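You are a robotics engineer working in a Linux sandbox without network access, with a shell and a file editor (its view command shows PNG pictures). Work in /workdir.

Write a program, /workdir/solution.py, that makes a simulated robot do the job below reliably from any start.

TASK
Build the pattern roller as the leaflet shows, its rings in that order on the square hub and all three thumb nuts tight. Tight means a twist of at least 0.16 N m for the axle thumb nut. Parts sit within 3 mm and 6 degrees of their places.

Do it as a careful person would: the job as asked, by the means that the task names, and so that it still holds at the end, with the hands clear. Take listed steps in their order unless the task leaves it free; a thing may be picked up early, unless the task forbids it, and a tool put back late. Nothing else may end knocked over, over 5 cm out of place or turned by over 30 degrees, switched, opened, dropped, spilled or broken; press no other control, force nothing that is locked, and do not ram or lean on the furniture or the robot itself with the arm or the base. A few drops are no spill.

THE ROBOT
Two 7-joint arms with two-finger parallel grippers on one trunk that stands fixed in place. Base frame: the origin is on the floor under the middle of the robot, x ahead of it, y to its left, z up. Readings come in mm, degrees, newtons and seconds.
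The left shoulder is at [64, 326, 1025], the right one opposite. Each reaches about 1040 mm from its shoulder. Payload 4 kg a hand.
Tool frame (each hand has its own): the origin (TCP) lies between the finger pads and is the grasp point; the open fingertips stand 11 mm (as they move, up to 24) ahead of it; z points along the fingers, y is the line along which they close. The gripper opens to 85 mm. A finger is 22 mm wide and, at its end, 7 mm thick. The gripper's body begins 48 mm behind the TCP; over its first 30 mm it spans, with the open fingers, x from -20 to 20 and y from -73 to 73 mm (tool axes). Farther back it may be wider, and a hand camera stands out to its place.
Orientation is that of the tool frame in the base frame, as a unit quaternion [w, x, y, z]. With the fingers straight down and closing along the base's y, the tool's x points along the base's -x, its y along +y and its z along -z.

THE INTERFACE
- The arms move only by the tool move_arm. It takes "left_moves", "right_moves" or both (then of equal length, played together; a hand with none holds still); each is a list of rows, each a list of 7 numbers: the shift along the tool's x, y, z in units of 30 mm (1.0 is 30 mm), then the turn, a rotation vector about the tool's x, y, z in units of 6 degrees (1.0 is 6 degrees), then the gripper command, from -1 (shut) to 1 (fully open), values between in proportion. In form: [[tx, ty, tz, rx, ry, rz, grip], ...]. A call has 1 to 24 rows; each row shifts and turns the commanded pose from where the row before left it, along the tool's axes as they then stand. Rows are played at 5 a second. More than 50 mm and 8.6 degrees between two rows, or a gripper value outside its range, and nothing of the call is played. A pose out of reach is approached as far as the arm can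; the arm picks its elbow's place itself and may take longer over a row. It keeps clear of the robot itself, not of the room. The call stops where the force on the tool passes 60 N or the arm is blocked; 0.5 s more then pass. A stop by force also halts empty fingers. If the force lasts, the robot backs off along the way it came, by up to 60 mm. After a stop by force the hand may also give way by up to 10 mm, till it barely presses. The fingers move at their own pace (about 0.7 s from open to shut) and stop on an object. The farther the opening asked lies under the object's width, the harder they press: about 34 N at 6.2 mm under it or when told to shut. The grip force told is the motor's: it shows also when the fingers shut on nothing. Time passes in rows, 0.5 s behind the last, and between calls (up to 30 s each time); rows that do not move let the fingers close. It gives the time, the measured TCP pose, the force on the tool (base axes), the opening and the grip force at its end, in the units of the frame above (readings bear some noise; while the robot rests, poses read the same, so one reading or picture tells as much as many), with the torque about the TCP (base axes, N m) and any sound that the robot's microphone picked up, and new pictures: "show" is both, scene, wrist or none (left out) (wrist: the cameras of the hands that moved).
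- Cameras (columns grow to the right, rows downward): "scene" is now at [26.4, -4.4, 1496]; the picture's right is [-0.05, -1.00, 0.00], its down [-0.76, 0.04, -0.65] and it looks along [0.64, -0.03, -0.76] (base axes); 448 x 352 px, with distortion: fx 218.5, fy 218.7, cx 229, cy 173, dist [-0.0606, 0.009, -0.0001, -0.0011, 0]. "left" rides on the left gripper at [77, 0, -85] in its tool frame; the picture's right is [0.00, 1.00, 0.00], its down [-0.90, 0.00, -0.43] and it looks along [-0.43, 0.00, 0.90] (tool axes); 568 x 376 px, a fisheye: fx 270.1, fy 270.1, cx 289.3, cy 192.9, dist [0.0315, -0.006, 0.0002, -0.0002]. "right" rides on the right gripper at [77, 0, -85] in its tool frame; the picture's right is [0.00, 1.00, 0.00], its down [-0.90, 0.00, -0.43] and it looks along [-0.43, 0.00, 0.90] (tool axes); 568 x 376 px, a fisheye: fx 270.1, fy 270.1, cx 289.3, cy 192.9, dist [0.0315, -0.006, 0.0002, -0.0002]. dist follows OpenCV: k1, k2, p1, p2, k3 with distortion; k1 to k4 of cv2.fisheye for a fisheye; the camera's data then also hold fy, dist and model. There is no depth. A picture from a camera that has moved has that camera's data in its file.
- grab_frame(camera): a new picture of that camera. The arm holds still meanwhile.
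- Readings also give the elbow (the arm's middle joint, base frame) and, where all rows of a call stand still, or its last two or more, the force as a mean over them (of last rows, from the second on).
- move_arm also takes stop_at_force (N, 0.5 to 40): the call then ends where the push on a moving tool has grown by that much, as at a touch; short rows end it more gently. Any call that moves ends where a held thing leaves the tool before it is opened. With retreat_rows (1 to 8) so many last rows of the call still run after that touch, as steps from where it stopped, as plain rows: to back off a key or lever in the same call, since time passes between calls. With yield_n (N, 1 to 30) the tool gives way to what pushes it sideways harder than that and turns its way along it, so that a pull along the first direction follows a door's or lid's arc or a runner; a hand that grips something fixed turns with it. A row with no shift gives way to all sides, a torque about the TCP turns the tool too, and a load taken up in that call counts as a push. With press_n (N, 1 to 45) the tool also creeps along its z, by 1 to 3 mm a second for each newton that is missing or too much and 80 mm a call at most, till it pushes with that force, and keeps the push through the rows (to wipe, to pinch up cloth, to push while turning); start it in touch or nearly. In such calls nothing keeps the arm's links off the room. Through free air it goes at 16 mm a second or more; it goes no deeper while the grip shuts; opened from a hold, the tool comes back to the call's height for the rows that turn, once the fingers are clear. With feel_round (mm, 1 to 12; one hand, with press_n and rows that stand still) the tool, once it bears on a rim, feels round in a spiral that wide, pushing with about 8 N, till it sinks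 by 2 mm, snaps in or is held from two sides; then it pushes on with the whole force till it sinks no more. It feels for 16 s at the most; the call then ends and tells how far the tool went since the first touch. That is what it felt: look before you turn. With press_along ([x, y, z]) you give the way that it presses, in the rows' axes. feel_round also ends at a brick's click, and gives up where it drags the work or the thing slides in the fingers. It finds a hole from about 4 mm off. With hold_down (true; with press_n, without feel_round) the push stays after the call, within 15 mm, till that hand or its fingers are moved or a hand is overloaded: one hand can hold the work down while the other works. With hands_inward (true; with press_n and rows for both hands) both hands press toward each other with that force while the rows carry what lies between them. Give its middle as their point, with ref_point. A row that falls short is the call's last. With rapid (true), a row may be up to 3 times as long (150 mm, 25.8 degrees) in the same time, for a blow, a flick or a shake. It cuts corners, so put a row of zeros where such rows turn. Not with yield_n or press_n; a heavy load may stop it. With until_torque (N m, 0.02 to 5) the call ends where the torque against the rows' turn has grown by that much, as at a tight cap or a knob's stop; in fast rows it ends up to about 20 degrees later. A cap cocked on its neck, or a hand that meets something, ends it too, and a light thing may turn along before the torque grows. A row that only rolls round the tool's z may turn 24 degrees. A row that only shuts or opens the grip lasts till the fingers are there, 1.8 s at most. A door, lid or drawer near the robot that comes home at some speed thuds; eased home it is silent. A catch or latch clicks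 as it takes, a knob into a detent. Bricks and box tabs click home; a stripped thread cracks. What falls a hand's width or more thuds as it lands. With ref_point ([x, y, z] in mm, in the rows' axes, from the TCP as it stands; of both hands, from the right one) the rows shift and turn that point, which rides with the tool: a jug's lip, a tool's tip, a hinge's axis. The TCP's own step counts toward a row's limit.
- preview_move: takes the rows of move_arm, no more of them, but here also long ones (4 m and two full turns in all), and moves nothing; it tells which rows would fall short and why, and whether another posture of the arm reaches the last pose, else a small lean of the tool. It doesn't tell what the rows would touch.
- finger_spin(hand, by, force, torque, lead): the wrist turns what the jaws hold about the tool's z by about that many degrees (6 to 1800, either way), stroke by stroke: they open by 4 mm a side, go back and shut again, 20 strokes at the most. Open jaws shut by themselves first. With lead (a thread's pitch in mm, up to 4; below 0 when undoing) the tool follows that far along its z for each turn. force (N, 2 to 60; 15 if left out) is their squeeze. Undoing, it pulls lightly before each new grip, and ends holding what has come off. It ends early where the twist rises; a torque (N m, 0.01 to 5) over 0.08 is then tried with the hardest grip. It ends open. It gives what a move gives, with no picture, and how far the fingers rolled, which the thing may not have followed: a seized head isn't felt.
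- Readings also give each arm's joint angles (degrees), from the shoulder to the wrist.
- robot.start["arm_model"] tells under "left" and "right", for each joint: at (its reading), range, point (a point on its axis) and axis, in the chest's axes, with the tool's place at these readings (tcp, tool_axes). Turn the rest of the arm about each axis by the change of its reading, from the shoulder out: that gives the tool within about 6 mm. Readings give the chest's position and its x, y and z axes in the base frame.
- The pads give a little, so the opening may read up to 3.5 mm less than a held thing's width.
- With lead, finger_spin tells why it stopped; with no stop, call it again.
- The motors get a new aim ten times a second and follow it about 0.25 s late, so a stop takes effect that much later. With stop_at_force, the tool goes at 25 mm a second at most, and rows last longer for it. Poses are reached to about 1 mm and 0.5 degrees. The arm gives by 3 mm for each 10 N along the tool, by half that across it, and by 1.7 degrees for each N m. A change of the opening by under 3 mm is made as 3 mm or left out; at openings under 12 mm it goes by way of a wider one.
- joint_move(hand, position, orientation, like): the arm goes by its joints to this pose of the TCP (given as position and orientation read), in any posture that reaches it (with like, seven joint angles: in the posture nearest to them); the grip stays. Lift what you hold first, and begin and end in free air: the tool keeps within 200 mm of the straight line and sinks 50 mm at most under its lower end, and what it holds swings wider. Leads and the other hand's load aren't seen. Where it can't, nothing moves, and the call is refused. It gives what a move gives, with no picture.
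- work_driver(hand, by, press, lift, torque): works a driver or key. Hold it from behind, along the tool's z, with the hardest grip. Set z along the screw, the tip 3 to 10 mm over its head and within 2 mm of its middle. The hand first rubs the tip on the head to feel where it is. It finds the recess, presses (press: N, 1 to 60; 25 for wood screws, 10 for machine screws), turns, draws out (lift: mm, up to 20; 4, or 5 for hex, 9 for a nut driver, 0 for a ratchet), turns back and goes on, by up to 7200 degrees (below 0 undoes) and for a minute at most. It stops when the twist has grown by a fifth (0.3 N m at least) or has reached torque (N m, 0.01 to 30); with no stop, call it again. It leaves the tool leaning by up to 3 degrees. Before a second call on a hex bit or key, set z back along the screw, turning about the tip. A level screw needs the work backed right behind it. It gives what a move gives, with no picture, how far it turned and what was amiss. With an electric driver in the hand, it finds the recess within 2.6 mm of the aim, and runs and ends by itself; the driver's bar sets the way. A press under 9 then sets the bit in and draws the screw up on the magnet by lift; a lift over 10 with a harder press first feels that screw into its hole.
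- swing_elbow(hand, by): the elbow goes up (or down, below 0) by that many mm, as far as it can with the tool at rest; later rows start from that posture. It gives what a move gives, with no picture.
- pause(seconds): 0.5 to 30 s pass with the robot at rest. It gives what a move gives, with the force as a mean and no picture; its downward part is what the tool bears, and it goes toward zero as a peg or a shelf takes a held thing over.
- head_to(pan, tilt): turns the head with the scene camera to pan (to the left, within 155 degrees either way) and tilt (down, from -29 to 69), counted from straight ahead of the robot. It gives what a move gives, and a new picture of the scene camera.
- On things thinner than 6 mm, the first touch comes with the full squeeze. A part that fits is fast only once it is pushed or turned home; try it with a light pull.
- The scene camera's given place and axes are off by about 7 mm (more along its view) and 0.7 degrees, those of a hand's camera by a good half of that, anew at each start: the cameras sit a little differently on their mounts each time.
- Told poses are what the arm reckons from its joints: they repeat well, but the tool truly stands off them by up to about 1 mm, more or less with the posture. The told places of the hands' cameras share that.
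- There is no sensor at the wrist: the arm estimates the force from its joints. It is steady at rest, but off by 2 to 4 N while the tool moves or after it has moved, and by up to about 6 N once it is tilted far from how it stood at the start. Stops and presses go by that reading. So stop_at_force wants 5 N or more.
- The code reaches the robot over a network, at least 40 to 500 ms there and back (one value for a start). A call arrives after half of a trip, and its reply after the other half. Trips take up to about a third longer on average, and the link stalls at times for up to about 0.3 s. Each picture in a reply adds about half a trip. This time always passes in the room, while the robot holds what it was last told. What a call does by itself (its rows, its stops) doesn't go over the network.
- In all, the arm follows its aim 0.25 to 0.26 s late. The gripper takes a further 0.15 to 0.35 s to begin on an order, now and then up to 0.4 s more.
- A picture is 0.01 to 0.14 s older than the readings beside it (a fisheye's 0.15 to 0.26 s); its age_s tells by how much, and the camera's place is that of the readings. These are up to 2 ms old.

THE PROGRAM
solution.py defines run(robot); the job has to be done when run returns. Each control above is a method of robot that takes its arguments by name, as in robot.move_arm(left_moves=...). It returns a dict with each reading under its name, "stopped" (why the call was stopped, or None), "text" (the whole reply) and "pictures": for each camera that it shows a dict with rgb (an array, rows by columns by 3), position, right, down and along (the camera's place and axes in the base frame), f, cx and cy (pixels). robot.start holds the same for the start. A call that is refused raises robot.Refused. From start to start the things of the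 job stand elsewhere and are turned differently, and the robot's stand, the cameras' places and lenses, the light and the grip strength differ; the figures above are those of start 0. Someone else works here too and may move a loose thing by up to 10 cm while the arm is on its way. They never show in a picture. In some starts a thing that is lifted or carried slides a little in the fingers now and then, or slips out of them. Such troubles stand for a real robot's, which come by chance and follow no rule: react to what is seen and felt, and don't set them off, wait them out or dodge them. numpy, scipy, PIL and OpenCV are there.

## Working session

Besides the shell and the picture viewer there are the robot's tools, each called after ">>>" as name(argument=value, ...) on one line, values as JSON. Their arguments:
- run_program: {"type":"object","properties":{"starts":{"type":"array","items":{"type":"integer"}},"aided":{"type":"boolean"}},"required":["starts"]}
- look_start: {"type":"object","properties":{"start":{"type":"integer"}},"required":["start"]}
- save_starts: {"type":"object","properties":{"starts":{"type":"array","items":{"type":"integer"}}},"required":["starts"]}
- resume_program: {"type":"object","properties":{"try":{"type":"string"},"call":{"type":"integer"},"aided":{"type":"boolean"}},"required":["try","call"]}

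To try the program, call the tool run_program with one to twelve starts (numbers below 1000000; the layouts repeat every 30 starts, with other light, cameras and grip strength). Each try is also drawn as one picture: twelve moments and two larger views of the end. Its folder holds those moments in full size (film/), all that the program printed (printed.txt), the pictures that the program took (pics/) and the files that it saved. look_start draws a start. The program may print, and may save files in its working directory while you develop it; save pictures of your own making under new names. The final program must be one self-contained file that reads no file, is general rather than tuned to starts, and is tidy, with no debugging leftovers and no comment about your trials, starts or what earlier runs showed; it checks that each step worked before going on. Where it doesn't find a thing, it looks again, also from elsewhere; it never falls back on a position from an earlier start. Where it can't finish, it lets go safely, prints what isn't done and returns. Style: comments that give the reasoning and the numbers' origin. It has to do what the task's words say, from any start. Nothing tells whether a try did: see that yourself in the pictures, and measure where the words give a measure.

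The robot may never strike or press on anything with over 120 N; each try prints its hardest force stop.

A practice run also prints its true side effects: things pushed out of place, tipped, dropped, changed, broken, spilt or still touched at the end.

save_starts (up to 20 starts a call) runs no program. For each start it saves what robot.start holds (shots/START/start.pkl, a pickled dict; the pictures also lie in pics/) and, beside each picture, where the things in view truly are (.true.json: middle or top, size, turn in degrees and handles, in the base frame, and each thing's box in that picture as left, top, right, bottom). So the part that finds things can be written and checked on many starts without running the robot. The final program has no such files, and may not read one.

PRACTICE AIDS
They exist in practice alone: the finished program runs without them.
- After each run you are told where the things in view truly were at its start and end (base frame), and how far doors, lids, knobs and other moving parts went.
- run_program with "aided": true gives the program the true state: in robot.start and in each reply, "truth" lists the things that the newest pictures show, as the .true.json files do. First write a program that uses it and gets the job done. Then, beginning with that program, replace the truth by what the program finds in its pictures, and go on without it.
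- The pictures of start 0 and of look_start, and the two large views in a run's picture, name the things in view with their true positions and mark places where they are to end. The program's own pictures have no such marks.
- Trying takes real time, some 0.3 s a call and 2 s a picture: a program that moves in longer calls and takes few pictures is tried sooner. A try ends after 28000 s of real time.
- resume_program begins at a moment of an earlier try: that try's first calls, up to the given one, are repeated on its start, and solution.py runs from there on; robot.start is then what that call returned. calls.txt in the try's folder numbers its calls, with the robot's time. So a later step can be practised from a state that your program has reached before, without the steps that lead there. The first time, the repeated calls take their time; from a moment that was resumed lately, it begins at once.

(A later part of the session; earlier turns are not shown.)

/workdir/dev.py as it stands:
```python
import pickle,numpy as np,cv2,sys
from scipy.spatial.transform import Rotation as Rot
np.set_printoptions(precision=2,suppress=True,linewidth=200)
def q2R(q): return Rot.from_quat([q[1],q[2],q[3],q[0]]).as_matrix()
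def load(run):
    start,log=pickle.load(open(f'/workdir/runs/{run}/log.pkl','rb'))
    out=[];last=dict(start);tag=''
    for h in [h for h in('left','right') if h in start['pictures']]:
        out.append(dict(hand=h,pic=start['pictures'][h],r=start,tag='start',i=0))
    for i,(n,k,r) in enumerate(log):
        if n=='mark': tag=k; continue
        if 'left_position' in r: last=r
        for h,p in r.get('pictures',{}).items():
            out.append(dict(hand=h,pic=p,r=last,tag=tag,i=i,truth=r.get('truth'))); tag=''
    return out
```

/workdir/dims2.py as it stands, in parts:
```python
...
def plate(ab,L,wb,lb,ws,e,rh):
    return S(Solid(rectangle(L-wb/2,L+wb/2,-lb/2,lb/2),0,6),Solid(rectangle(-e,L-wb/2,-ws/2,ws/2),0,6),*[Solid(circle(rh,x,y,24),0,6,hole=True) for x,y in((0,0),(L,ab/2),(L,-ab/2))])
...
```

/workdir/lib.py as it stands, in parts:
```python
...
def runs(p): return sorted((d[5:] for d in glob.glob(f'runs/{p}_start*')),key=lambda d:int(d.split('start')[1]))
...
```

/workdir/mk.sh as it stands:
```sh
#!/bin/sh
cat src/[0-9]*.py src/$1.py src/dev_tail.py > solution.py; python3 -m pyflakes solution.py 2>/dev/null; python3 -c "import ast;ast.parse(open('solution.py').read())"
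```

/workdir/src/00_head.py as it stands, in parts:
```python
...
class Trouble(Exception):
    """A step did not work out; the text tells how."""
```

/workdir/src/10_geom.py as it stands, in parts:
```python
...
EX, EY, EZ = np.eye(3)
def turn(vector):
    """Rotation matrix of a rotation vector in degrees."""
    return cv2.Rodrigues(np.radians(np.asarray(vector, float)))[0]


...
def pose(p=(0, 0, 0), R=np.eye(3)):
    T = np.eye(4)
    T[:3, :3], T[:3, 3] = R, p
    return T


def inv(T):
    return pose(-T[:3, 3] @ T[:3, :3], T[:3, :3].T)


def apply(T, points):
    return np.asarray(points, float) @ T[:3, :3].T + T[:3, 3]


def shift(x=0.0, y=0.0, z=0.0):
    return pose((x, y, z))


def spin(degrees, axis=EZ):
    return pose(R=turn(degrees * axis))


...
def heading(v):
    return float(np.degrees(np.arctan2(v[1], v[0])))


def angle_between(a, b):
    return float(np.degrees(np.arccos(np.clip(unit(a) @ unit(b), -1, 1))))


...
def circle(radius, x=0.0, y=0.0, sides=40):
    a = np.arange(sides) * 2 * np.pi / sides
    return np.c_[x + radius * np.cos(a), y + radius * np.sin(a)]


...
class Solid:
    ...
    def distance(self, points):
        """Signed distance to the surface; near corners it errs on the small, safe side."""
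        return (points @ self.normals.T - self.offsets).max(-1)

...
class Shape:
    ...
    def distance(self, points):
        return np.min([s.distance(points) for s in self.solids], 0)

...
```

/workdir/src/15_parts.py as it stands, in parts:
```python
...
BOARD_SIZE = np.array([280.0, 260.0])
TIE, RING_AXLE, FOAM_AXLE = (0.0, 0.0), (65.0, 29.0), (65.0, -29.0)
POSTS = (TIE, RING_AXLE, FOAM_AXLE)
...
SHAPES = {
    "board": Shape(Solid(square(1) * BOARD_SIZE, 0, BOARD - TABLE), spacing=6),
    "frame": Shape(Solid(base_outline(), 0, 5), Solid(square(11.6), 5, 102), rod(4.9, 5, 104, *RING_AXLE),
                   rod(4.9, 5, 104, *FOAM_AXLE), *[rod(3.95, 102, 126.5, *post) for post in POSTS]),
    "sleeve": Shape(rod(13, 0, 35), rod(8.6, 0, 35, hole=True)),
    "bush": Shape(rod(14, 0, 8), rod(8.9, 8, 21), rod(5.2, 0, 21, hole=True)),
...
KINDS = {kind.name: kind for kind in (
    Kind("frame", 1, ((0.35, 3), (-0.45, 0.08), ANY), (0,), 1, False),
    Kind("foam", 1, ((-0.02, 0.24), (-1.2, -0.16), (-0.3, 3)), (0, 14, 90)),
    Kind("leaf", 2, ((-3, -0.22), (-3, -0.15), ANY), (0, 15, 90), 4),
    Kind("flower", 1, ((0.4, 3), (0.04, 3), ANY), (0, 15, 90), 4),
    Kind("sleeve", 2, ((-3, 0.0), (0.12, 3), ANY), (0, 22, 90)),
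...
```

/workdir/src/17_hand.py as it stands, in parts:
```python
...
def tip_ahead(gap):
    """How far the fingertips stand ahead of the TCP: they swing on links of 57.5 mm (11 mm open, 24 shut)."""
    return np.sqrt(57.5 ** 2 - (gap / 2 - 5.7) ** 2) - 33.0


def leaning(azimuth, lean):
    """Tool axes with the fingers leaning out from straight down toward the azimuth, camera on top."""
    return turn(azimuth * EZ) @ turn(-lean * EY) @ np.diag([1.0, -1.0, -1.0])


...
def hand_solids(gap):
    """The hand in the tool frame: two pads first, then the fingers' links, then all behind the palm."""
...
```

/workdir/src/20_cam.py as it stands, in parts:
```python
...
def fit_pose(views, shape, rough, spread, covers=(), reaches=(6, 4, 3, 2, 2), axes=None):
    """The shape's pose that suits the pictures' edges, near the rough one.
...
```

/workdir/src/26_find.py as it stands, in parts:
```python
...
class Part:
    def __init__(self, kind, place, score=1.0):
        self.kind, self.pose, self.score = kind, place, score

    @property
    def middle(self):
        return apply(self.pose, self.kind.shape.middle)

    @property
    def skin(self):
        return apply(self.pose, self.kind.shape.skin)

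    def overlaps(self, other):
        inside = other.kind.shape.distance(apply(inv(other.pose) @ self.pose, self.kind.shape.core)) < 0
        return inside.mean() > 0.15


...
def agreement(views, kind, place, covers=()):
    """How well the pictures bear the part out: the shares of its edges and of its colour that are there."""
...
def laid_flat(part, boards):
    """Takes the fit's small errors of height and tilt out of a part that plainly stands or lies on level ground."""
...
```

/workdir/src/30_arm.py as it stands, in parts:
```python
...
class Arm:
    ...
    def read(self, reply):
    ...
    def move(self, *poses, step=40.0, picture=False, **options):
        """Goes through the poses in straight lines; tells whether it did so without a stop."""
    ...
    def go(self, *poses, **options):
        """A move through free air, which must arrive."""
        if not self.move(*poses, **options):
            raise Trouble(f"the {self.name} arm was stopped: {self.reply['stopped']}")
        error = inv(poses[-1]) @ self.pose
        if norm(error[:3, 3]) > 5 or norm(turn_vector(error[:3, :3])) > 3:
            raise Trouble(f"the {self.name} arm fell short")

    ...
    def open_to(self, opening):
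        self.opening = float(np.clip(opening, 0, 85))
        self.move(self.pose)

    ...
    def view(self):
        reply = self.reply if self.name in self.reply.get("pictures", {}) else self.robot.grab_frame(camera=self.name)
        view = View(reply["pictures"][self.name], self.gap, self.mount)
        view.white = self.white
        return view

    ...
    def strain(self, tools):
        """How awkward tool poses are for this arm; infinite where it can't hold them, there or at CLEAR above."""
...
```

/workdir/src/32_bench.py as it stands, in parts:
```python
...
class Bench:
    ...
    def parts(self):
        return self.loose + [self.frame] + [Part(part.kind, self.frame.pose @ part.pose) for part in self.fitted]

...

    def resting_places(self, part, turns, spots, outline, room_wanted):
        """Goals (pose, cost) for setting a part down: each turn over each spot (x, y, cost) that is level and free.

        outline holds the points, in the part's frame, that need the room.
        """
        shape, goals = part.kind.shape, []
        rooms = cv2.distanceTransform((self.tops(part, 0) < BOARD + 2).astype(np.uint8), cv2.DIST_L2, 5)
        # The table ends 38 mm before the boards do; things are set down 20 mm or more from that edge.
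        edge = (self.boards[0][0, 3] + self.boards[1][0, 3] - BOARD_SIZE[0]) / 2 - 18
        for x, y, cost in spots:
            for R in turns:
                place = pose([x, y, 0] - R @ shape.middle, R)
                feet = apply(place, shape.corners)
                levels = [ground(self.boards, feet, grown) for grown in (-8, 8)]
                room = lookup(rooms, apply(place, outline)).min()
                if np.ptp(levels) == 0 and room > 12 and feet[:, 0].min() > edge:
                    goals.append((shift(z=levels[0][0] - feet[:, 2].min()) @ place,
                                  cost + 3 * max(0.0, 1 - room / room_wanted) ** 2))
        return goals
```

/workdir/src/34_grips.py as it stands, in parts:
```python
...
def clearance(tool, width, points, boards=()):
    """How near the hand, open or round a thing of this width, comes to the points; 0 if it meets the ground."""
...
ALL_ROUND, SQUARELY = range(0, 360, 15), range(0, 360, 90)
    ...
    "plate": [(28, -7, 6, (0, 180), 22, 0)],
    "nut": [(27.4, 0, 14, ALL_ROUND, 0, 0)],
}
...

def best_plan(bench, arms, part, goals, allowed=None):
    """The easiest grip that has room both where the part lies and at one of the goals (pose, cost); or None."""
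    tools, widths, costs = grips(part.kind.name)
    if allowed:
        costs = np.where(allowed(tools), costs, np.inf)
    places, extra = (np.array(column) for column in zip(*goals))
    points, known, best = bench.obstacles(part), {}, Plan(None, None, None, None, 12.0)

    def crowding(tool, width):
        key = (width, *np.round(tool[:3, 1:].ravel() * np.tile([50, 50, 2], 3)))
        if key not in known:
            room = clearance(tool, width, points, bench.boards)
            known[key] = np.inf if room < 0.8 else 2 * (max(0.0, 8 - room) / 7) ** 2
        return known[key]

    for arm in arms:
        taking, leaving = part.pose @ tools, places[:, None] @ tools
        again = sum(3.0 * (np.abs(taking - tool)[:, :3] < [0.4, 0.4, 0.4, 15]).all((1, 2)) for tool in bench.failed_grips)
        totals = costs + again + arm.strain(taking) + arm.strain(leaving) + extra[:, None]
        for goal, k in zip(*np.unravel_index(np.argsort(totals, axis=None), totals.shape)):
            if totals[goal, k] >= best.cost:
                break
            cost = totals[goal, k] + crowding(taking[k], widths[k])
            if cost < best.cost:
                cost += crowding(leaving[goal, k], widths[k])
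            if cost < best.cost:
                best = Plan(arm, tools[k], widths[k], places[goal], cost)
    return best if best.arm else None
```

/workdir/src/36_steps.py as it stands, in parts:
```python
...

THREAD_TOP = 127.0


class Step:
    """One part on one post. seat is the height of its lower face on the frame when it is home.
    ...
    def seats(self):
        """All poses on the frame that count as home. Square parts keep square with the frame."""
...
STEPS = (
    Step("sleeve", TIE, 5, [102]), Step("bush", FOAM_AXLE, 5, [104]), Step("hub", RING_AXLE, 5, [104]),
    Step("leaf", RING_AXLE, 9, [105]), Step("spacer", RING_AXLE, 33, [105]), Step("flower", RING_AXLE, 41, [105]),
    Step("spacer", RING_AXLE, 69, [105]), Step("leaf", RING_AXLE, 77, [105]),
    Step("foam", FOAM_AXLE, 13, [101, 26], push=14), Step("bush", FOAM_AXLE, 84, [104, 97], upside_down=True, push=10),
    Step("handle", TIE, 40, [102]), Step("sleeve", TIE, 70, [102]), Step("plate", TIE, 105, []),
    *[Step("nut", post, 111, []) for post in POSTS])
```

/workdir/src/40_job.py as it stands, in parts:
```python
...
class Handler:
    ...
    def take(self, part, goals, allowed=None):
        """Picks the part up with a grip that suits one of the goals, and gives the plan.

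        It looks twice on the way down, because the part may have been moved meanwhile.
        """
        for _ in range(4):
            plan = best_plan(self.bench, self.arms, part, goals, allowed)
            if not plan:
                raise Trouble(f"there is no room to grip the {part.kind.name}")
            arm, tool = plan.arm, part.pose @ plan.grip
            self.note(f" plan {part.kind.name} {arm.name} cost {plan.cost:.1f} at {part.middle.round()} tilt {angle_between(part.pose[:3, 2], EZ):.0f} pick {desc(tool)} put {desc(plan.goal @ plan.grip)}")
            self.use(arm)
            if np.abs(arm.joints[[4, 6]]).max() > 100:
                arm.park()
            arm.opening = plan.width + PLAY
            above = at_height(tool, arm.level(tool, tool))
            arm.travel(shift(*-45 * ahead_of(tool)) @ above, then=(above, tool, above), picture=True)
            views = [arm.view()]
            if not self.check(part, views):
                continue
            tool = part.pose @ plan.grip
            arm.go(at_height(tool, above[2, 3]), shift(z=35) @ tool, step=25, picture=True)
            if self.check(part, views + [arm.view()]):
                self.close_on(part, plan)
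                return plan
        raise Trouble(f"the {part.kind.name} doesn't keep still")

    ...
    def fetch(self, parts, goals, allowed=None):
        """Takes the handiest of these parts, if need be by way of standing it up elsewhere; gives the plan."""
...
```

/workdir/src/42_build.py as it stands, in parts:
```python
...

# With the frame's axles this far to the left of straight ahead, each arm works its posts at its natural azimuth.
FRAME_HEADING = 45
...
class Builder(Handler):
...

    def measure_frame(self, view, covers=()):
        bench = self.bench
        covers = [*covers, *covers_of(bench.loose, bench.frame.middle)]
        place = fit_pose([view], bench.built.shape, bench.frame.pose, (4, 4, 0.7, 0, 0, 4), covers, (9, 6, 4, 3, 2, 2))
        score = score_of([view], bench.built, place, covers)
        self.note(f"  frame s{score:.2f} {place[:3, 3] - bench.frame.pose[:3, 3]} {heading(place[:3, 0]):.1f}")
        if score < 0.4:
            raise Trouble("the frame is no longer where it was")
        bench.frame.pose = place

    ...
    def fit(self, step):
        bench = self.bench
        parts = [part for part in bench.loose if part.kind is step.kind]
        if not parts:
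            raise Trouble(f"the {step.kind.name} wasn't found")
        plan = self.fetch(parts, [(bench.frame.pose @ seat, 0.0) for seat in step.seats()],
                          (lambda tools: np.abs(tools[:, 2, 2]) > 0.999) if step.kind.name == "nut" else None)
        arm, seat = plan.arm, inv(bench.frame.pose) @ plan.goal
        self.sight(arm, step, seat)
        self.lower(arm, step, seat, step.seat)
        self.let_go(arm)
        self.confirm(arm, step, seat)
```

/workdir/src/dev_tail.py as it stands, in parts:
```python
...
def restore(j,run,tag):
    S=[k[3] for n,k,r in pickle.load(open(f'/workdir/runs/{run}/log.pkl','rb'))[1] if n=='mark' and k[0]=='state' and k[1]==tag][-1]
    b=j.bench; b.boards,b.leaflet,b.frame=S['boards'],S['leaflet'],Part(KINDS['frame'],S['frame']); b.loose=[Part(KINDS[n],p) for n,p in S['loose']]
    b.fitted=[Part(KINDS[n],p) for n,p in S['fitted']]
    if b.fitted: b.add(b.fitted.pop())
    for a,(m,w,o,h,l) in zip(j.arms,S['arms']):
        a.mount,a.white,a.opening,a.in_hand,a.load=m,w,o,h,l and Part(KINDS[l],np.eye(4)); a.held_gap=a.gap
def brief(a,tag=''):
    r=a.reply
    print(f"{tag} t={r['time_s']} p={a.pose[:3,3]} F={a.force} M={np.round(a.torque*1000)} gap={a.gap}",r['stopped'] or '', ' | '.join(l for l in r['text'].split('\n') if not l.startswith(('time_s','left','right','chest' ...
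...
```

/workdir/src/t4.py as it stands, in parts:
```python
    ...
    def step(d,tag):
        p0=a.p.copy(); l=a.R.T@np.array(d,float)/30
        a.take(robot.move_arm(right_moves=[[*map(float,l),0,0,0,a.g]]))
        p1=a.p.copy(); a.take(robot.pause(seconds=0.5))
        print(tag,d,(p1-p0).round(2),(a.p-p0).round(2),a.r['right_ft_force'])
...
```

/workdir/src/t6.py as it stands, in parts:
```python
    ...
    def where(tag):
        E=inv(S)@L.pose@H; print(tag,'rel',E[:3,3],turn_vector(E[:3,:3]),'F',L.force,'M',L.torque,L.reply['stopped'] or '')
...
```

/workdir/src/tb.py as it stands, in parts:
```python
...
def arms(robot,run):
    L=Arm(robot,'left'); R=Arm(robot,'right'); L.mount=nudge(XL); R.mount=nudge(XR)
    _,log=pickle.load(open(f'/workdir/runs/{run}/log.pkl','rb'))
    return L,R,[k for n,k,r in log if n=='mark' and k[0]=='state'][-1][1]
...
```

```bash
cd /workdir && python3 - <<'EOF'
import json,glob
for s in range(30):
    T={}
    for f in glob.glob(f'shots/{s}/pics/*.true.json'):
        d=json.load(open(f)); d=d if isinstance(d,list) else d.get('things',d)
        for e in d:
            if 'board' in e['name'] or 'frame' in e['name']: T[(e['name'],round(e['centre'][1]))]=e
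    if s==0: print(list(T.values())[0])
    B=sorted([e for k,e in T.items() if 'board' in k[0]],key=lambda e:-e['centre'][1])
    F=[e for k,e in T.items() if 'frame' in k[0]][0]
    y=lambda e:[round(v) for k,v in e.items() if 'turn' in k or 'yaw' in k][0]
    print(s,[(round(e['centre'][0]),round(e['centre'][1]),y(e)) for e in B],'gap',round(B[1]['centre'][1]+130),round(B[0]['centre'][1]-130),'edge',round((B[0]['centre'][0]+B[1]['centre'][0])/2-178),'frame',[round(c) for c in F['centre'][:2]],y(F))
EOF
```

```text
{'name': 'pattern roller frame', 'centre': [719.0, -42.0, 803.0], 'size': [106.0, 113.0, 127.0], 'yaw': 10.0, 'tilt': 0, 'foot_top_z': [740.0, 867.0], 'box': [89, 226, 168, 308]}Traceback (most recent call last):
  File "<stdin>", line 12, in <module>
IndexError: list index out of range
```

```bash
cd /workdir && python3 - <<'EOF'
import json,glob
for s in range(30):
    T={}
    for f in glob.glob(f'shots/{s}/pics/*.true.json'):
        d=json.load(open(f)); d=d if isinstance(d,list) else d.get('things',d)
        for e in d: T[(e['name'],round(e['centre'][1]))]=e
    if s==0: print({k[0] for k in T})
import pickle
for d in sorted(glob.glob('runs/010_*')):
    import os
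    print(d,os.listdir(d)); break
EOF
cat brd.py | head -20; cat pl.py
```

```text
{'flanged bush', 'foam feed sleeve', 'axle thumb nut', 'ring spacer', 'top plate', 'leaf ring', 'roller handle', 'flower ring', 'square hub', 'pattern roller frame', 'tie sleeve'}
runs/010_start1 ['parts.pkl', 'film', 'calls.txt', 'cal.pkl', 'solution.py', 'printed.txt', 'pics', 'log.pkl', 'leaf.pkl', 'film.png']
from lib import *
S=[[],[]]
for r in runs('010'):
    V,T=calibrated(r); B,P=pickle.load(open(f'runs/{r}/parts.pkl','rb'))
    for k,b in enumerate(B):
        x,y=np.meshgrid(np.arange(150,-150,-.5),np.arange(140,-140,-.5),indexing='ij')
        pts=apply(b,np.dstack([x,y,x*0+float(sys.argv[1])-740]))
        for v in V:
            px=v.pixels(pts); ok=v.shows(px)&(np.linalg.norm(pts-v.eye,axis=2)<350)
            if ok.mean()>.1: im=sample(v.rgb,px)/np.exp(v.white[2]+np.array([v.white[0],0,v.white[1]]))*150; im[~ok]=np.nan; S[k].append(im.astype(np.float32))
    print(r,[ (n,np.round(apply(inv(B[0 if n=='bush' else 1])@p,[0,0,0]),1).tolist(), round(heading((inv(B[1])@p)[:3,0]))) for n,p,s in P if n=='plate' or n=='bush' and p[2,2]<0])
sheet([np.nan_to_num(np.nanmedian(np.array(s),0))[...,::-1].clip(0,255).astype(np.uint8) for s in S],2,'v/s.png')
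from lib import *
import time
class Rb: pass
def bench_of(r):
    b=Bench(); b.boards,P=pickle.load(open(f'runs/{r}/parts.pkl','rb')); b.leaflet=pickle.load(open(f'runs/{r}/leaf.pkl','rb'))
    b.loose=[Part(KINDS[n],p,s) for n,p,s in P]; b.frame=b.loose.pop(0)
    rb=Rb(); rb.start=pickle.load(open(f'runs/{r}/log.pkl','rb'))[0]
    return b,[Arm(rb,'left'),Arm(rb,'right')]
def desc(T): return f"az{heading(np.cross(EZ,T[:3,1])):.0f}/l{angle_between(T[:3,2],-EZ):.0f}"
if __name__=='__main__':
  for hd in map(int,sys.argv[1].split(',')):
    for r in runs('010')[int(sys.argv[2]):int(sys.argv[3])]:
        b,A=bench_of(r); mid=(b.boards[0][:3,3]+b.boards[1][:3,3])/2
        b.frame.pose=pose([630,mid[1],740],turn(hd*EZ))@shift(-43); out=f'{hd} {r[9:]}: '; t=time.time()
        for st in STEPS:
            goals=[(b.frame.pose@s,0) for s in st.seats()]
            al=(lambda T:np.abs(T[:,2,2])>.999) if st.kind.name=='nut' else None
            C=[(best_plan(b,A,p,goals,al),p) for p in b.loose if p.kind is st.kind]
            pl,p=min(C,key=lambda c:c[0].cost if c[0] else 99)
            out+=f"{st.kind.name[:3]} "+(f"{pl.arm.name[0]}{pl.cost:.1f} {desc(pl.goal@pl.grip) if len(sys.argv)>4 else ''}" if pl else "--")+'|'
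            b.loose.remove(p); b.fitted.append(Part(st.kind,st.seats()[0]))
        print(out,f'{time.time()-t:.0f}s',flush=True)
```

```bash
cd /workdir && python3 - <<'EOF'
from lib import *
for r in runs('010'):
    B,P=pickle.load(open(f'runs/{r}/parts.pkl','rb'))
    print(r,[(round(b[0,3]),round(b[1,3]),round(heading(b[:3,0]))) for b in B],'gap',round(B[1][1,3]+130),round(B[0][1,3]-130),'edge',round((B[0][0,3]+B[1][0,3])/2-178),'frame',P[0][1][:2,3].round())
import json
for s in range(30):
    T={}
    for f in glob.glob(f'shots/{s}/pics/*.true.json'):
        d=json.load(open(f)); d=d if isinstance(d,list) else d.get('things',d)
        for e in d: T[(e['name'],round(e['centre'][1]))]=e
    g=lambda n:[[round(c) for c in e['centre'][:2]] for k,e in T.items() if n in k[0]]
    print(s,'frame',g('frame'),'plate',g('plate'),'nuts',g('nut'))
EOF
```

```text
010_start1 [(677, 358, -2), (662, -216, 0)] gap -86 228 edge 491 frame [704.  20.]
010_start2 [(735, 276, -1), (708, -327, -3)] gap -197 146 edge 544 frame [678.  15.]
010_start5 [(662, 265, 0), (684, -324, 2)] gap -194 135 edge 495 frame [ 738. -104.]
010_start8 [(660, 264, 0), (664, -305, -4)] gap -175 134 edge 484 frame [728. -32.]
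010_start9 [(658, 259, 3), (661, -314, 0)] gap -184 129 edge 482 frame [626. -11.]
010_start11 [(660, 365, 0), (675, -227, -2)] gap -97 235 edge 489 frame [720. 100.]
010_start13 [(667, 164, -3), (661, -416, 0)] gap -286 34 edge 486 frame [ 592. -164.]
010_start14 [(644, 371, -2), (669, -190, 7)] gap -60 241 edge 479 frame [554.  89.]
010_start19 [(712, 215, 0), (702, -362, 3)] gap -232 85 edge 529 frame [693. -33.]
010_start23 [(663, 264, 0), (671, -306, -4)] gap -176 134 edge 489 frame [654. -89.]
010_start28 [(664, 264, 0), (661, -318, -4)] gap -188 134 edge 485 frame [763. -79.]
010_start29 [(660, 366, 0), (662, -216, 0)] gap -86 236 edge 483 frame [645.  86.]
0 frame [[719, -42]] plate [[751, -254]] nuts [[510, -300], [569, -193]]
1 frame [[700, 52]] plate [[734, -155]] nuts [[639, -338], [620, -264]]
2 frame [[684, -17]] plate [[782, -271]] nuts [[562, -317], [604, -433]]
3 frame [[668, -51]] plate [[737, -287]] nuts [[520, -440], [597, -381]]
4 frame [[679, 16]] plate [[755, -254]] nuts [[654, -310], [570, -430]]
5 frame [[706, -108]] plate [[754, -260]] nuts [[607, -235], [641, -434]]
6 frame [[702, 11]] plate [[731, -260]] nuts [[619, -364], [624, -447]]
7 frame [[637, -27]] plate [[743, -290]] nuts [[560, -428], [720, -507]]
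8 frame [[703, -52]] plate [[740, -250]] nuts [[535, -179], [516, -286]]
9 frame [[644, -38]] plate [[733, -255]] nuts [[560, -379], [549, -456]]
10 frame [[608, -3]] plate [[743, -223]] nuts [[510, -370], [669, -242]]
11 frame [[711, 68]] plate [[748, -169]] nuts [[645, -248], [605, -362]]
12 frame [[700, 6]] plate [[767, -245]] nuts [[634, -210], [674, -280]]
13 frame [[620, -179]] plate [[733, -355]] nuts [[650, -318], [512, -289]]
14 frame [[559, 56]] plate [[734, -122]] nuts [[701, -292], [541, -323]]
15 frame [[734, -84]] plate [[740, -318]] nuts [[611, -307], [563, -345]]
16 frame [[689, -68]] plate [[716, -257]] nuts [[587, -282], [562, -496]]
17 frame [[687, -88]] plate [[749, -255]] nuts [[581, -357], [529, -338]]
18 frame [[635, 17]] plate [[766, -167]] nuts [[610, -318], [730, -91]]
19 frame [[695, -65]] plate [[772, -298]] nuts [[735, -385], [715, -223]]
20 frame [[629, 75]] plate [[755, -187]] nuts [[558, -135], [633, -362]]
21 frame [[608, -52]] plate [[751, -249]] nuts [[541, -250], [671, -442]]
22 frame [[674, -63]] plate [[729, -245]] nuts [[612, -375], [520, -241]]
23 frame [[677, -65]] plate [[748, -250]] nuts [[611, -453], [723, -416]]
24 frame [[709, -88]] plate [[740, -267]] nuts [[633, -347], [520, -323]]
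25 frame [[704, -149]] plate [[733, -355]] nuts [[510, -487], [526, -557]]
26 frame [[622, 18]] plate [[771, -216]] nuts [[736, -400], [734, -302]]
27 frame [[667, 43]] plate [[720, -143]] nuts [[694, -228], [514, -160]]
28 frame [[732, -64]] plate [[736, -260]] nuts [[527, -248], [669, -342]]
29 frame [[674, 98]] plate [[733, -155]] nuts [[647, -78], [511, -132]]
```

```bash
cd /workdir
cat > src/tn.py <<'EOF'
TAIL=40
def main(robot):
    j=Builder(robot); restore(j,'018_start1','nut')
    a=j.arms[1]; step=STEPS[13]; b=j.bench
    now=inv(b.frame.pose)@a.pose@a.in_hand
    seat=min(step.seats(),key=lambda s:np.abs(s[:3,:3]-now[:3,:3]).sum())
    home=b.frame.pose@seat@inv(a.in_hand)
    H=lambda:(inv(b.frame.pose)@a.pose@a.in_hand@shift(z=7))[:3,3]-[0,0,7]
    T=lambda h:shift(z=h-111)@home
    def look():
        a.move(a.pose,picture=True); v=a.view(); best=[]
        for z in (110,114,118,122):
            f=fit_pose([v],SHAPES['nut'],b.frame.pose@shift(z=z),(2,2,4,0,0,0),(),(8,6,4,3,2,2))
            best.append((agreement([v],KINDS['nut'],f)[0],(inv(b.frame.pose)@f)[:3,3]))
        print('   seen',max(best,key=lambda e:e[0]))
    a.go(T(133),step=4); brief(a,f'{H()}')
    a.move(*[T(h) for h in np.arange(131,108,-1.0)],stop_at_force=6); brief(a,f'{H()}')
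    look(); here=a.pose
    a.open_to(39); look()
    a.go(shift(z=20)@here); look(); a.go(here,step=8); a.open_to(0); brief(a,f'{H()}')
    a.move(*[shift(z=z)@here for z in range(1,6)],stop_at_force=6); brief(a,f'{H()}'); look()
    a.move(*[T(h) for h in np.arange(H()[2],108,-1.0)],stop_at_force=6); brief(a,f'{H()}')
    a.open_to(39); look()
    for k in range(2):
        a.read(robot.finger_spin(hand='right',by=360,lead=1.25)); brief(a,f'{H()}'); a.opening=a.gap
        look()
EOF
./mk.sh tn
```

```text
(no output)
```

>>> resume_program(try="018_start1", call=263)

```text
start 1: the program ran to its end; ended at 706 s after 18 calls; force stops 0; side effects: none; picture: runs/020_start1/film.png
truly, at the start (base frame, mm): pattern roller frame middle [700.0, 52.0, 803.0], turned 7.0 degrees; square hub middle [800.0, 354.0, 798.0], turned -13.0 degrees; leaf ring middle [583.0, 450.0, 760.0], turned -92.0 degrees; ring spacer middle [681.0, 322.0, 752.0], turned 99.0 degrees; flower ring middle [806.0, 268.0, 762.0], turned 160.0 degrees; ring spacer middle [677.0, 241.0, 752.0], turned 139.0 degrees; leaf ring middle [675.0, 446.0, 760.0], turned -92.0 degrees; flanged bush middle [530.0, 347.0, 756.0], turned 24.0 degrees; foam feed sleeve middle [775.0, 443.0, 790.0], turned -92.0 degrees; flanged bush middle [579.0, 277.0, 760.0], turned -92.0 degrees; tie sleeve middle [541.0, -257.0, 765.0], turned 130.0 degrees; tie sleeve middle [816.0, -85.0, 757.0], turned -68.0 degrees; roller handle middle [763.0, -310.0, 763.0], turned -47.0 degrees; top plate middle [734.0, -155.0, 759.0], turned -90.0 degrees; axle thumb nut middle [639.0, -338.0, 755.0], turned 110.0 degrees; axle thumb nut middle [620.0, -264.0, 755.0], turned 90.0 degrees
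truly, at the end (base frame, mm): pattern roller frame middle [562.0, 11.0, 803.0], turned -47.0 degrees; leaf ring middle [566.0, 54.0, 829.0], turned -137.0 degrees; flower ring middle [567.0, 54.0, 795.0], turned 133.0 degrees; leaf ring middle [566.0, 54.0, 761.0], turned -137.0 degrees; foam feed sleeve middle [605.0, 11.0, 795.0], turned -139.0 degrees; flanged bush middle [605.0, 11.0, 834.0], turned -157.0 degrees; tie sleeve middle [537.0, -12.0, 828.0], turned 153.0 degrees; tie sleeve middle [538.0, -12.0, 762.0], turned -37.0 degrees; roller handle middle [499.0, -47.0, 794.0], turned -47.0 degrees; top plate middle [562.0, 11.0, 848.0], turned -48.0 degrees; axle thumb nut middle [639.0, -338.0, 755.0], turned 110.0 degrees; axle thumb nut middle [538.0, -11.0, 863.0], turned 132.0 degrees; axle thumb nut middle [514.0, -100.0, 751.0], turned 14.0 degrees; parts board middle [677.0, 358.0, 752.0], turned -92.0 degrees; parts board middle [662.0, -215.0, 750.0], turned -90.0 degrees; folded work shorts middle [645.0, 463.0, 642.0], turned -91.0 degrees
[ -1.3  -0.8 133.4] t=625.0 p=[539.  -13.7 897.5] F=[-0.9  0.2  2.1] M=[-160. -190.  -70.] gap=27.3  
[  0.1   0.3 120.4] t=629.2 p=[539.4 -12.  884.5] F=[-1.1 -0.1  1.2] M=[ -50. -210.   80.] gap=27.3 stopped in row 17 (right hand): the force on the tool changed by as much as was asked; the commanded pose now lies on the row's line, as far along as the tool got 
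   seen (np.float64(0.6330309035353436), array([ -1. ,  -0.1, 120. ]))
   seen (np.float64(0.6622244437230137), array([ -0.7,  -0.2, 120.4]))
   seen (np.float64(0.7201126397650002), array([ -1.3,   0.2, 119.3]))
[ -0.2   0.3 120.4] t=638.8 p=[539.2 -12.2 884.5] F=[-1.4  0.2  1.3] M=[  30. -280.  270.] gap=27.3  
[  0.3  -0.2 120.9] t=640.4 p=[539.9 -12.2 885. ] F=[-2.4  0.6  1.9] M=[  70. -420.  -50.] gap=27.3 stopped in row 5 (right hand): the force on the tool changed by as much as was asked; the commanded pose now lies on the row's line, as far along as the tool got 
   seen (np.float64(0.6086582398769891), array([ -1. ,  -0.5, 120. ]))
[  0.2   0.1 120.4] t=644.0 p=[539.7 -12.1 884.5] F=[-1.9  0.3  1.8] M=[ -70. -410.    0.] gap=27.3 stopped in row 7 (right hand): the force on the tool changed by as much as was asked; the commanded pose now lies on the row's line, as far along as the tool got 
   seen (np.float64(0.6757733070646386), array([ -0.2,  -0.6, 120.2]))
[  2.1   1.2 119.3] t=670.0 p=[538.8 -11.  883.4] F=[-1.8  1.3  0.1] M=[-150. -410. -230.] gap=41.1  fingers rolled: 360.0 | strokes: 3
   seen (np.float64(0.7014230235874419), array([ -0.5,   1. , 119.7]))
[  1.    1.6 119.2] t=704.6 p=[537.7 -11.5 883.3] F=[-2.6  1.   1.2] M=[-160. -440.   40.] gap=41.1  fingers rolled: 360.0 | strokes: 3
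   seen (np.float64(0.6611053590999443), array([ -0.3,   2.4, 118. ]))
```

```bash
cd /workdir
python3 - <<'EOF'
import re
def sub(f,a,b):
    s=open(f).read(); assert s.count(a)==1,(f,a,s.count(a)); open(f,'w').write(s.replace(a,b))
sub('src/36_steps.py','''    *[Step("nut", post, 111, []) for post in POSTS])''','''    *[Step("nut", post, NUT_CAUGHT, []) for post in (FOAM_AXLE, RING_AXLE, TIE)])''')
sub('src/36_steps.py','''THREAD_TOP = 127.0
''','''THREAD_TOP = 127.0
# A nut that is set on its thread catches there, six turns of 1.25 mm above the plate.
NUT_CAUGHT, NUT_HOME, PITCH = 118.5, 111.0, 1.25
''')
sub('src/34_grips.py','''"nut": [(27.4, 0, 14, ALL_ROUND, 0, 0)],''','''"nut": [(27.4, 0, 14, ALL_ROUND, 0, 24)],''')
sub('src/32_bench.py','''    def resting_places(self''','''    @property
    def edge(self):
        """The table ends 38 mm before the boards do."""
        return (self.boards[0][0, 3] + self.boards[1][0, 3] - BOARD_SIZE[0]) / 2 - 38

    def resting_places(self''')
sub('src/32_bench.py','''        # The table ends 38 mm before the boards do; things are set down 20 mm or more from that edge.
        edge = (self.boards[0][0, 3] + self.boards[1][0, 3] - BOARD_SIZE[0]) / 2 - 18
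''','')
sub('src/32_bench.py','feet[:, 0].min() > edge:','feet[:, 0].min() > self.edge + 20:')
EOF
cat > chk.py <<'EOF'
from lib import *
# clearance between the spinning hand and the holding hand
for lean in (55,64,71):
  for x in (-80,-90,-100):
    hold=shift(x,0,55)@pose(R=leaning(0,lean))@shift(z=-6)
    pts=np.vstack([apply(hold,s.skin) for s in hand_solids(29)])
    best=99
    for az in range(0,360,10):
        t=shift(z=111+2.5+23)@pose(R=leaning(az,0))
        loc=apply(inv(t),pts); best=min(best,min(s.distance(loc).min() for s in hand_solids(42)))
    print(lean,x,'hands',round(best,1),'handle',round(clearance(inv(shift(z=40)@spin(180))@hold,29,SHAPES['handle'].skin),1),'lowest',pts[:,2].min().round(),'TCP',hold[:3,3].round())
EOF
python3 chk.py; sed -i 's/al=(lambda T.*/al=None/; s/pose(\[630,mid\[1\],740\]/pose([640,mid[1]+20,740]/' pl.py; python3 pl.py 45,60,70 0 4 v
```

```text
55 -80 hands 18.9 handle 1.4 lowest 36.0 TCP [-85.   0.  58.]
55 -90 hands 25.7 handle 1.5 lowest 36.0 TCP [-95.   0.  58.]
55 -100 hands 32.2 handle 1.5 lowest 36.0 TCP [-105.    0.   58.]
64 -80 hands 32.5 handle 1.0 lowest 37.0 TCP [-85.   0.  58.]
64 -90 hands 39.8 handle 1.5 lowest 37.0 TCP [-95.   0.  58.]
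64 -100 hands 46.7 handle 1.5 lowest 37.0 TCP [-105.    0.   58.]
71 -80 hands 43.8 handle 0.8 lowest 29.0 TCP [-86.   0.  57.]
71 -90 hands 47.1 handle 1.5 lowest 29.0 TCP [-96.   0.  57.]
71 -100 hands 49.5 handle 1.5 lowest 29.0 TCP [-106.    0.   57.]
45 1: sle r0.2 az45/l45|bus --|hub l0.2 az-45/l35|lea l0.4 az-30/l45|spa l1.5 az-45/l35|flo l0.1 az-30/l35|spa l1.7 az-0/l35|lea l0.1 az-15/l35|foa l0.6 az-30/l24|bus --|han r0.2 az45/l35|sle r0.3 az45/l24|pla r1.0 az45/l24|nut r0.2 az30/l24|nut r0.8 az45/l24|nut l1.2 az-15/l24| 2s
45 2: sle r0.2 az30/l45|bus --|hub l0.3 az-45/l35|lea l0.3 az-30/l45|spa l1.9 az-90/l35|flo l0.1 az-45/l35|spa l2.1 az-90/l24|lea l0.1 az-30/l35|foa l1.1 az-30/l24|bus l2.3 az-0/l35|han r0.8 az45/l55|sle r0.1 az30/l35|pla r1.0 az45/l24|nut r0.1 az30/l24|nut r0.5 az30/l24|nut --| 2s
45 5: sle r0.2 az30/l45|bus --|hub --|lea l0.3 az-45/l45|spa l1.9 az-45/l35|flo l0.1 az-30/l35|spa l2.7 az-45/l35|lea l0.4 az-15/l35|foa l0.6 az-30/l24|bus --|han r0.1 az45/l35|sle r0.4 az30/l35|pla r1.0 az45/l24|nut r1.7 az30/l24|nut --|nut --| 2s
45 8: sle r0.3 az45/l35|bus r2.0 az90/l45|hub l0.3 az-45/l35|lea l0.4 az-30/l45|spa l1.6 az-45/l35|flo l0.1 az-30/l35|spa l5.1 az-15/l24|lea l0.2 az-45/l35|foa --|bus l2.5 az-0/l24|han --|sle --|pla r1.0 az45/l24|nut r0.1 az30/l24|nut r1.9 az30/l12|nut --| 2s
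60 1: sle r0.2 az45/l45|bus l2.2 az-105/l45|hub l0.2 az-30/l35|lea l0.4 az-15/l45|spa l1.5 az-30/l35|flo l0.1 az-15/l35|spa l1.8 az-75/l35|lea l0.2 az-0/l35|foa l0.6 az-15/l24|bus l2.5 az15/l35|han r0.3 az60/l35|sle r0.3 az45/l24|pla r1.1 az60/l24|nut r0.3 az30/l24|nut r0.7 az45/l24|nut l1.2 az-15/l24| 1s
60 2: sle r0.2 az45/l45|bus l1.8 az-105/l45|hub l0.3 az-30/l35|lea l0.3 az-15/l45|spa l1.7 az-75/l35|flo l0.1 az-45/l35|spa l1.9 az-75/l24|lea l0.1 az-30/l35|foa l1.1 az-15/l24|bus l2.4 az15/l35|han r0.8 az60/l55|sle r0.1 az45/l35|pla r1.1 az60/l24|nut r0.1 az30/l24|nut r0.5 az30/l24|nut --| 2s
60 5: sle r0.2 az45/l45|bus l2.0 az-105/l45|hub --|lea l0.2 az-30/l45|spa l1.9 az-30/l35|flo l0.1 az-15/l35|spa l2.6 az-30/l35|lea l0.4 az-0/l35|foa l0.6 az-15/l24|bus l2.4 az15/l35|han r0.2 az60/l35|sle r0.4 az45/l35|pla r1.1 az60/l24|nut r1.7 az30/l24|nut --|nut --| 2s
60 8: sle r0.3 az45/l45|bus l2.1 az-105/l45|hub l0.3 az-30/l35|lea l0.4 az-30/l45|spa l1.6 az-30/l35|flo l0.1 az-15/l35|spa l5.1 az-0/l24|lea l0.2 az-30/l35|foa --|bus l2.6 az15/l24|han --|sle --|pla r1.1 az60/l24|nut r0.1 az30/l24|nut r2.1 az30/l45|nut --| 2s
70 1: sle r0.2 az55/l45|bus l1.8 az-95/l45|hub l0.2 az-20/l35|lea l0.4 az-5/l45|spa l1.5 az-20/l35|flo l0.1 az-5/l35|spa l1.7 az-65/l35|lea l0.2 az10/l35|foa l0.7 az-5/l24|bus l2.6 az-65/l35|han r0.3 az70/l35|sle r0.3 az55/l24|pla r1.1 az70/l24|nut r0.3 az40/l24|nut r0.7 az40/l24|nut l1.2 az-35/l24| 1s
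70 2: sle r0.3 az40/l45|bus l1.3 az-95/l45|hub l0.3 az-20/l35|lea l0.3 az-5/l45|spa l1.6 az-65/l35|flo l0.1 az-35/l35|spa l1.8 az-65/l24|lea l0.1 az-20/l35|foa l1.1 az-5/l24|bus l2.3 az-65/l35|han r0.9 az70/l55|sle r0.1 az55/l35|pla r1.1 az70/l24|nut r0.1 az25/l24|nut r0.5 az40/l24|nut --| 2s
70 5: sle r0.3 az40/l45|bus l1.5 az-95/l45|hub --|lea l0.2 az-35/l45|spa l1.9 az-20/l35|flo l0.1 az-5/l35|spa l2.6 az-20/l35|lea l0.5 az-5/l24|foa l0.7 az-5/l24|bus l2.4 az-65/l35|han r0.2 az70/l35|sle r0.5 az55/l35|pla r1.1 az70/l24|nut r1.7 az25/l24|nut --|nut --| 2s
70 8: sle r0.4 az40/l45|bus l1.6 az-95/l45|hub l0.3 az-20/l35|lea l0.4 az-20/l45|spa l1.6 az-20/l35|flo l0.1 az-5/l35|spa l5.2 az10/l24|lea l0.2 az-20/l35|foa --|bus l2.5 az-65/l24|han r2.7 az-110/l0|sle --|pla r1.1 az70/l24|nut r0.1 az25/l24|nut r1.6 az40/l24|nut --| 2s
```

```bash
cd /workdir && python3 - <<'EOF'
def sub(f,a,b):
    s=open(f).read(); assert s.count(a)==1,(f,a,s.count(a)); open(f,'w').write(s.replace(a,b))
f='src/42_build.py'
s=open(f).read()
i=s.index('# With the frame'); k=s.index('    def measure_frame')
s=s[:i]+'''# With its axles this far to the left of straight ahead, the frame turns its handle toward the right arm.
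FRAME_HEADING = 60
# On the frame: the hand that steadies it lies low along the handle, 40 mm clear of the one that turns the nuts.
STEADYING = shift(-90, 0, 55) @ pose(R=leaning(0, 64)) @ shift(z=-6)
# Where to try next (mm) when a part has landed on a rim instead of going over it: two rings of six and twelve.
PECKS = np.vstack([[0, 0], circle(0.9, sides=6), circle(1.8, sides=12)])


def turning_grip(arm, frame, post, height):
    """The upright hand round a nut whose foot is at this height, the fingertips 2.5 mm short of that foot."""
    foot = apply(frame, [*post, height])
    return pose(foot + (2.5 + tip_ahead(27.4)) * EZ, leaning(heading(foot - arm.shoulder), 0))


class Builder(Handler):
    def finishing_strain(self, frame):
        """How awkward it is to tighten the nuts with the frame at this pose."""
        left, right = self.arms
        return right.strain(frame @ STEADYING) + max(left.strain(turning_grip(left, frame, post, NUT_HOME))
                                                     for post in POSTS)

    def frame_places(self):
        """Goals for the frame between the boards: within both arms' reach, and well in from the table's edge."""
        bench = self.bench
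        middle = (bench.boards[0][1, 3] + bench.boards[1][1, 3]) / 2
        spots = [(x, y, 0.0) for x in range(560, 720, 10) for y in middle + np.arange(-100, 101, 10)]
        outline = np.vstack([SHAPES["frame"].corners, apply(spin(180), SHAPES["handle"].corners)])
        goals = [(place, cost + self.finishing_strain(place) + (max(0, bench.edge + 150 - place[0, 3]) / 70) ** 2
                  + (max(0, place[1, 3] - 20) / 60) ** 2)
                 for place, cost in bench.resting_places(bench.frame, [turn(FRAME_HEADING * EZ)], spots, outline, 90)]
        goals = sorted((goal for goal in goals if np.isfinite(goal[1])), key=lambda goal: goal[1])
        if not goals:
            raise Trouble("there is no free place for the frame")
        return [(place, cost - goals[0][1]) for place, cost in goals[:5]]

    def place_frame(self):
        plan = self.fetch([self.bench.frame], self.frame_places())
        self.set_down(plan.arm, plan.goal)

'''+s[k:]
s=s.replace('''[(bench.frame.pose @ seat, 0.0) for seat in step.seats()],
                          (lambda tools: np.abs(tools[:, 2, 2]) > 0.999) if step.kind.name == "nut" else None)''','''[(bench.frame.pose @ seat, 0.0) for seat in step.seats()])''')
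open(f,'w').write(s)
for f in ('src/40_job.py','src/34_grips.py'):
    s=open(f).read().replace(', allowed=None','').replace(', allowed)',')').replace('''    if allowed:
        costs = np.where(allowed(tools), costs, np.inf)
''','')
    open(f,'w').write(s)
EOF
cat > pl.py <<'EOF'
from lib import *
import time
class Rb: pass
def builder_of(r):
    rb=Rb(); rb.start=pickle.load(open(f'runs/{r}/log.pkl','rb'))[0]; j=Builder(rb); b=j.bench
    b.boards,P=pickle.load(open(f'runs/{r}/parts.pkl','rb')); b.leaflet=pickle.load(open(f'runs/{r}/leaf.pkl','rb'))
    b.loose=[Part(KINDS[n],p,s) for n,p,s in P]; b.frame=b.loose.pop(0)
    for p in b.loose: p.pose=laid_flat(p,b.boards)
    return j
def desc(T): return f"az{heading(np.cross(EZ,T[:3,1])):.0f}/l{angle_between(T[:3,2],-EZ):.0f}"
def dry(j,log):
    b=j.bench
    def take(part,goals):
        plan=best_plan(b,j.arms,part,goals)
        if not plan: raise Trouble(f'no grip {part.kind.name} {part.middle.round()} tilt {angle_between(part.pose[:3,2],EZ):.0f} goals {len(goals)}')
        log.append(f"{part.kind.name[:3]} {plan.arm.name[0]}{plan.cost:.1f}"); plan.arm.load=part; plan.arm.in_hand=inv(plan.grip)
        if part is not b.frame: b.loose.remove(part)
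        return plan
    def set_down(arm,goal):
        p=arm.load; arm.load=None; log[-1]+=f"({p.middle[0]:.0f},{p.middle[1]:.0f},t{angle_between(p.pose[:3,2],EZ):.0f})>"; p.pose=goal; log[-1]+=f"({p.middle[0]:.0f},{p.middle[1]:.0f})"
        if p is not b.frame: b.loose.append(p)
    j.take,j.set_down=take,set_down
    j.place_frame(); log.append(f'T{b.frame.pose[:2,3].round()} edge {b.edge:.0f} fin {j.finishing_strain(b.frame.pose):.1f}')
    for st in STEPS:
        try:
            pl=j.fetch([p for p in b.loose if p.kind is st.kind],[(b.frame.pose@s,0) for s in st.seats()]); pl.arm.load=None
        except Trouble as t: log.append(f'!!{t}'); b.loose.remove([p for p in b.loose if p.kind is st.kind][0])
        b.fitted.append(Part(st.kind,st.seats()[0]))
if __name__=='__main__':
    for r in runs('010')[int(sys.argv[1]):int(sys.argv[2])]:
        j=builder_of(r); log=[]; t=time.time(); dry(j,log); print(r[9:],'|'.join(log),f'{time.time()-t:.0f}s',flush=True)
EOF
(python3 pl.py 0 6 > a.txt 2>&1 &  python3 pl.py 6 12 > b.txt 2>&1; wait); cat a.txt b.txt
```

```text
1 fra l0.1(700,52,t0)>(640,91)|T[624.  63.] edge 491 fin 0.4|sle r0.2|bus l2.3|hub l0.2|lea l0.4|spa l1.5|flo l0.1|spa l1.8|lea l0.2|foa l0.6|bus l2.5|han r0.3|sle r0.3|pla r1.1|nut r0.4|nut r0.9|nut l1.2 12s
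2 fra r2.2(684,-17,t0)>(620,24)|T[604.  -4.] edge 544 fin 0.6|sle r0.2|bus l1.5|hub l0.3|lea l0.3|spa l1.5|flo l0.1|spa l2.0|lea l0.1|foa l1.2|bus l2.3|han r0.8|sle r0.1|pla r1.0|nut r0.1|nut r0.6|!!no grip nut [ 562. -316.  755.] tilt 55 goals 192 11s
5 fra l5.3(706,-110,t0)>(590,-120)|fra r0.7(590,-120,t0)>(640,21)|T[624.  -7.] edge 495 fin 1.1|sle r0.2|bus l2.1|!!no grip hub [567.  70. 754.] tilt 92 goals 96|lea l0.2|spa l2.0|flo l0.1|spa l2.6|lea l0.3|foa l0.6|bus l2.5|han r0.1|sle r0.4|pla r1.0|nut r0.1|nut r0.1|nut r0.5 11s
8 fra r3.1(704,-53,t0)>(630,-80)|fra l0.3(630,-80,t0)>(610,39)|T[594.  11.] edge 484 fin 0.4|sle r0.3|bus l1.8|hub l0.3|lea l0.4|spa l1.5|flo l0.1|spa l5.1|lea l0.2|foa l0.5(815,290,t14)>(670,180)|foa l0.6|bus l2.6|han r3.8(565,-458,t0)>(630,-100)|han r1.0|!!no grip sleeve [ 760. -150.  753.] tilt 90 goals 192|pla r1.0|nut r0.1|nut r1.7|!!no grip nut [ 516. -286.  750.] tilt 31 goals 192 16s
9 fra r1.7(643,-38,t0)>(600,-8)|T[584. -36.] edge 482 fin 0.7|!!no grip sleeve [ 488. -233.  753.] tilt 90 goals 192|bus l1.6|hub l0.2|lea l0.5|spa l1.5|flo l0.1|spa l1.7|lea l0.4|foa l0.6|bus l2.6|han r4.0(735,-430,t1)>(730,-100)|han l2.8|!!no grip sleeve [ 488. -234.  753.] tilt 90 goals 192|pla r1.0|nut r0.1|nut r0.1|nut r0.7 18s
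11 fra l2.2(710,69,t0)>(610,140)|fra l0.3(610,140,t0)>(620,59)|T[604.  31.] edge 489 fin 0.3|sle r0.3|bus l2.1|hub l0.2|lea l0.4|spa l1.5|flo l0.3|spa l1.6|lea l0.4|foa l0.6|bus l2.6|han r0.3|sle r0.1|pla r1.0|nut r0.1|nut r0.3|nut r2.4 15s
13 fra r1.9(620,-180,t0)>(590,-66)|T[574. -94.] edge 486 fin 1.3|sle r0.3|bus l1.5|hub l0.7|lea l0.4|spa l1.6|flo l0.1|spa l4.4|lea l0.5|foa l0.7|bus r2.3|han r2.1|!!no grip sleeve [ 834. -448.  753.] tilt 90 goals 192|pla r1.1|nut r0.2|!!no grip nut [ 512. -485.  749.] tilt 19 goals 192|!!no grip nut [ 512. -485.  749.] tilt 19 goals 192 13s
14 fra r2.4(558,57,t0)>(610,60)|T[594.  32.] edge 479 fin 0.3|sle r0.3|bus l1.5|hub l0.2|lea l0.4|spa l1.5|flo l0.2|!!no grip spacer [611. 252. 748.] tilt 11 goals 192|lea l0.6|foa l0.6|bus l2.5|han r0.6|sle r0.1|pla r1.0|nut r0.1|nut r0.7|!!no grip nut [ 540. -323.  751.] tilt 50 goals 192 9s
19 fra r1.9(695,-65,t0)>(620,-23)|T[604. -52.] edge 529 fin 1.2|sle r0.3|bus l1.7|!!no grip hub [933. 193. 754.] tilt 95 goals 96|lea l0.4|spa l1.5|flo l0.1|spa l1.6|lea l0.5|foa l0.9|bus l2.5|han r2.6(738,-478,t1)>(630,-160)|han r0.3|!!no grip sleeve [ 827. -191.  753.] tilt 90 goals 192|pla r1.1|nut r0.1|nut r0.1|nut r2.5 12s
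23 fra l0.2(677,-66,t0)>(610,9)|T[594. -19.] edge 489 fin 0.6|sle r0.3|bus l1.6|hub l0.3|lea l0.4|spa l1.6|flo l0.2|spa l2.0|lea l0.3|foa l1.2|bus l2.4|han r0.3|sle r0.2|pla r1.1|nut r0.6|nut r0.6|nut r3.3 13s
28 fra r0.8(733,-66,t0)>(620,33)|T[604.   5.] edge 485 fin 0.5|sle r0.3|bus l1.8|hub l0.3|lea l0.4|spa l1.6|flo l0.1|spa l3.4|lea l0.6|foa l0.6(815,363,t16)>(670,180)|foa l0.6|bus l2.4|han r0.4|sle r0.1|pla r1.0|nut r0.1|nut r0.1|nut r0.3 18s
29 fra l0.2(674,100,t0)>(650,75)|T[634.  47.] edge 483 fin 0.7|sle r0.3|bus l2.4|hub l0.2|lea l0.3|spa l1.5|flo l0.1|spa l1.6|lea l0.6|foa l0.6(820,410,t12)>(550,180)|foa l0.6|bus l2.4|han r5.4(752,-311,t0)>(650,-260)|han r0.4|!!no grip sleeve [517. -47. 751.] tilt 90 goals 192|pla r1.0|nut r0.7|nut r3.0|nut r3.2 18s
```

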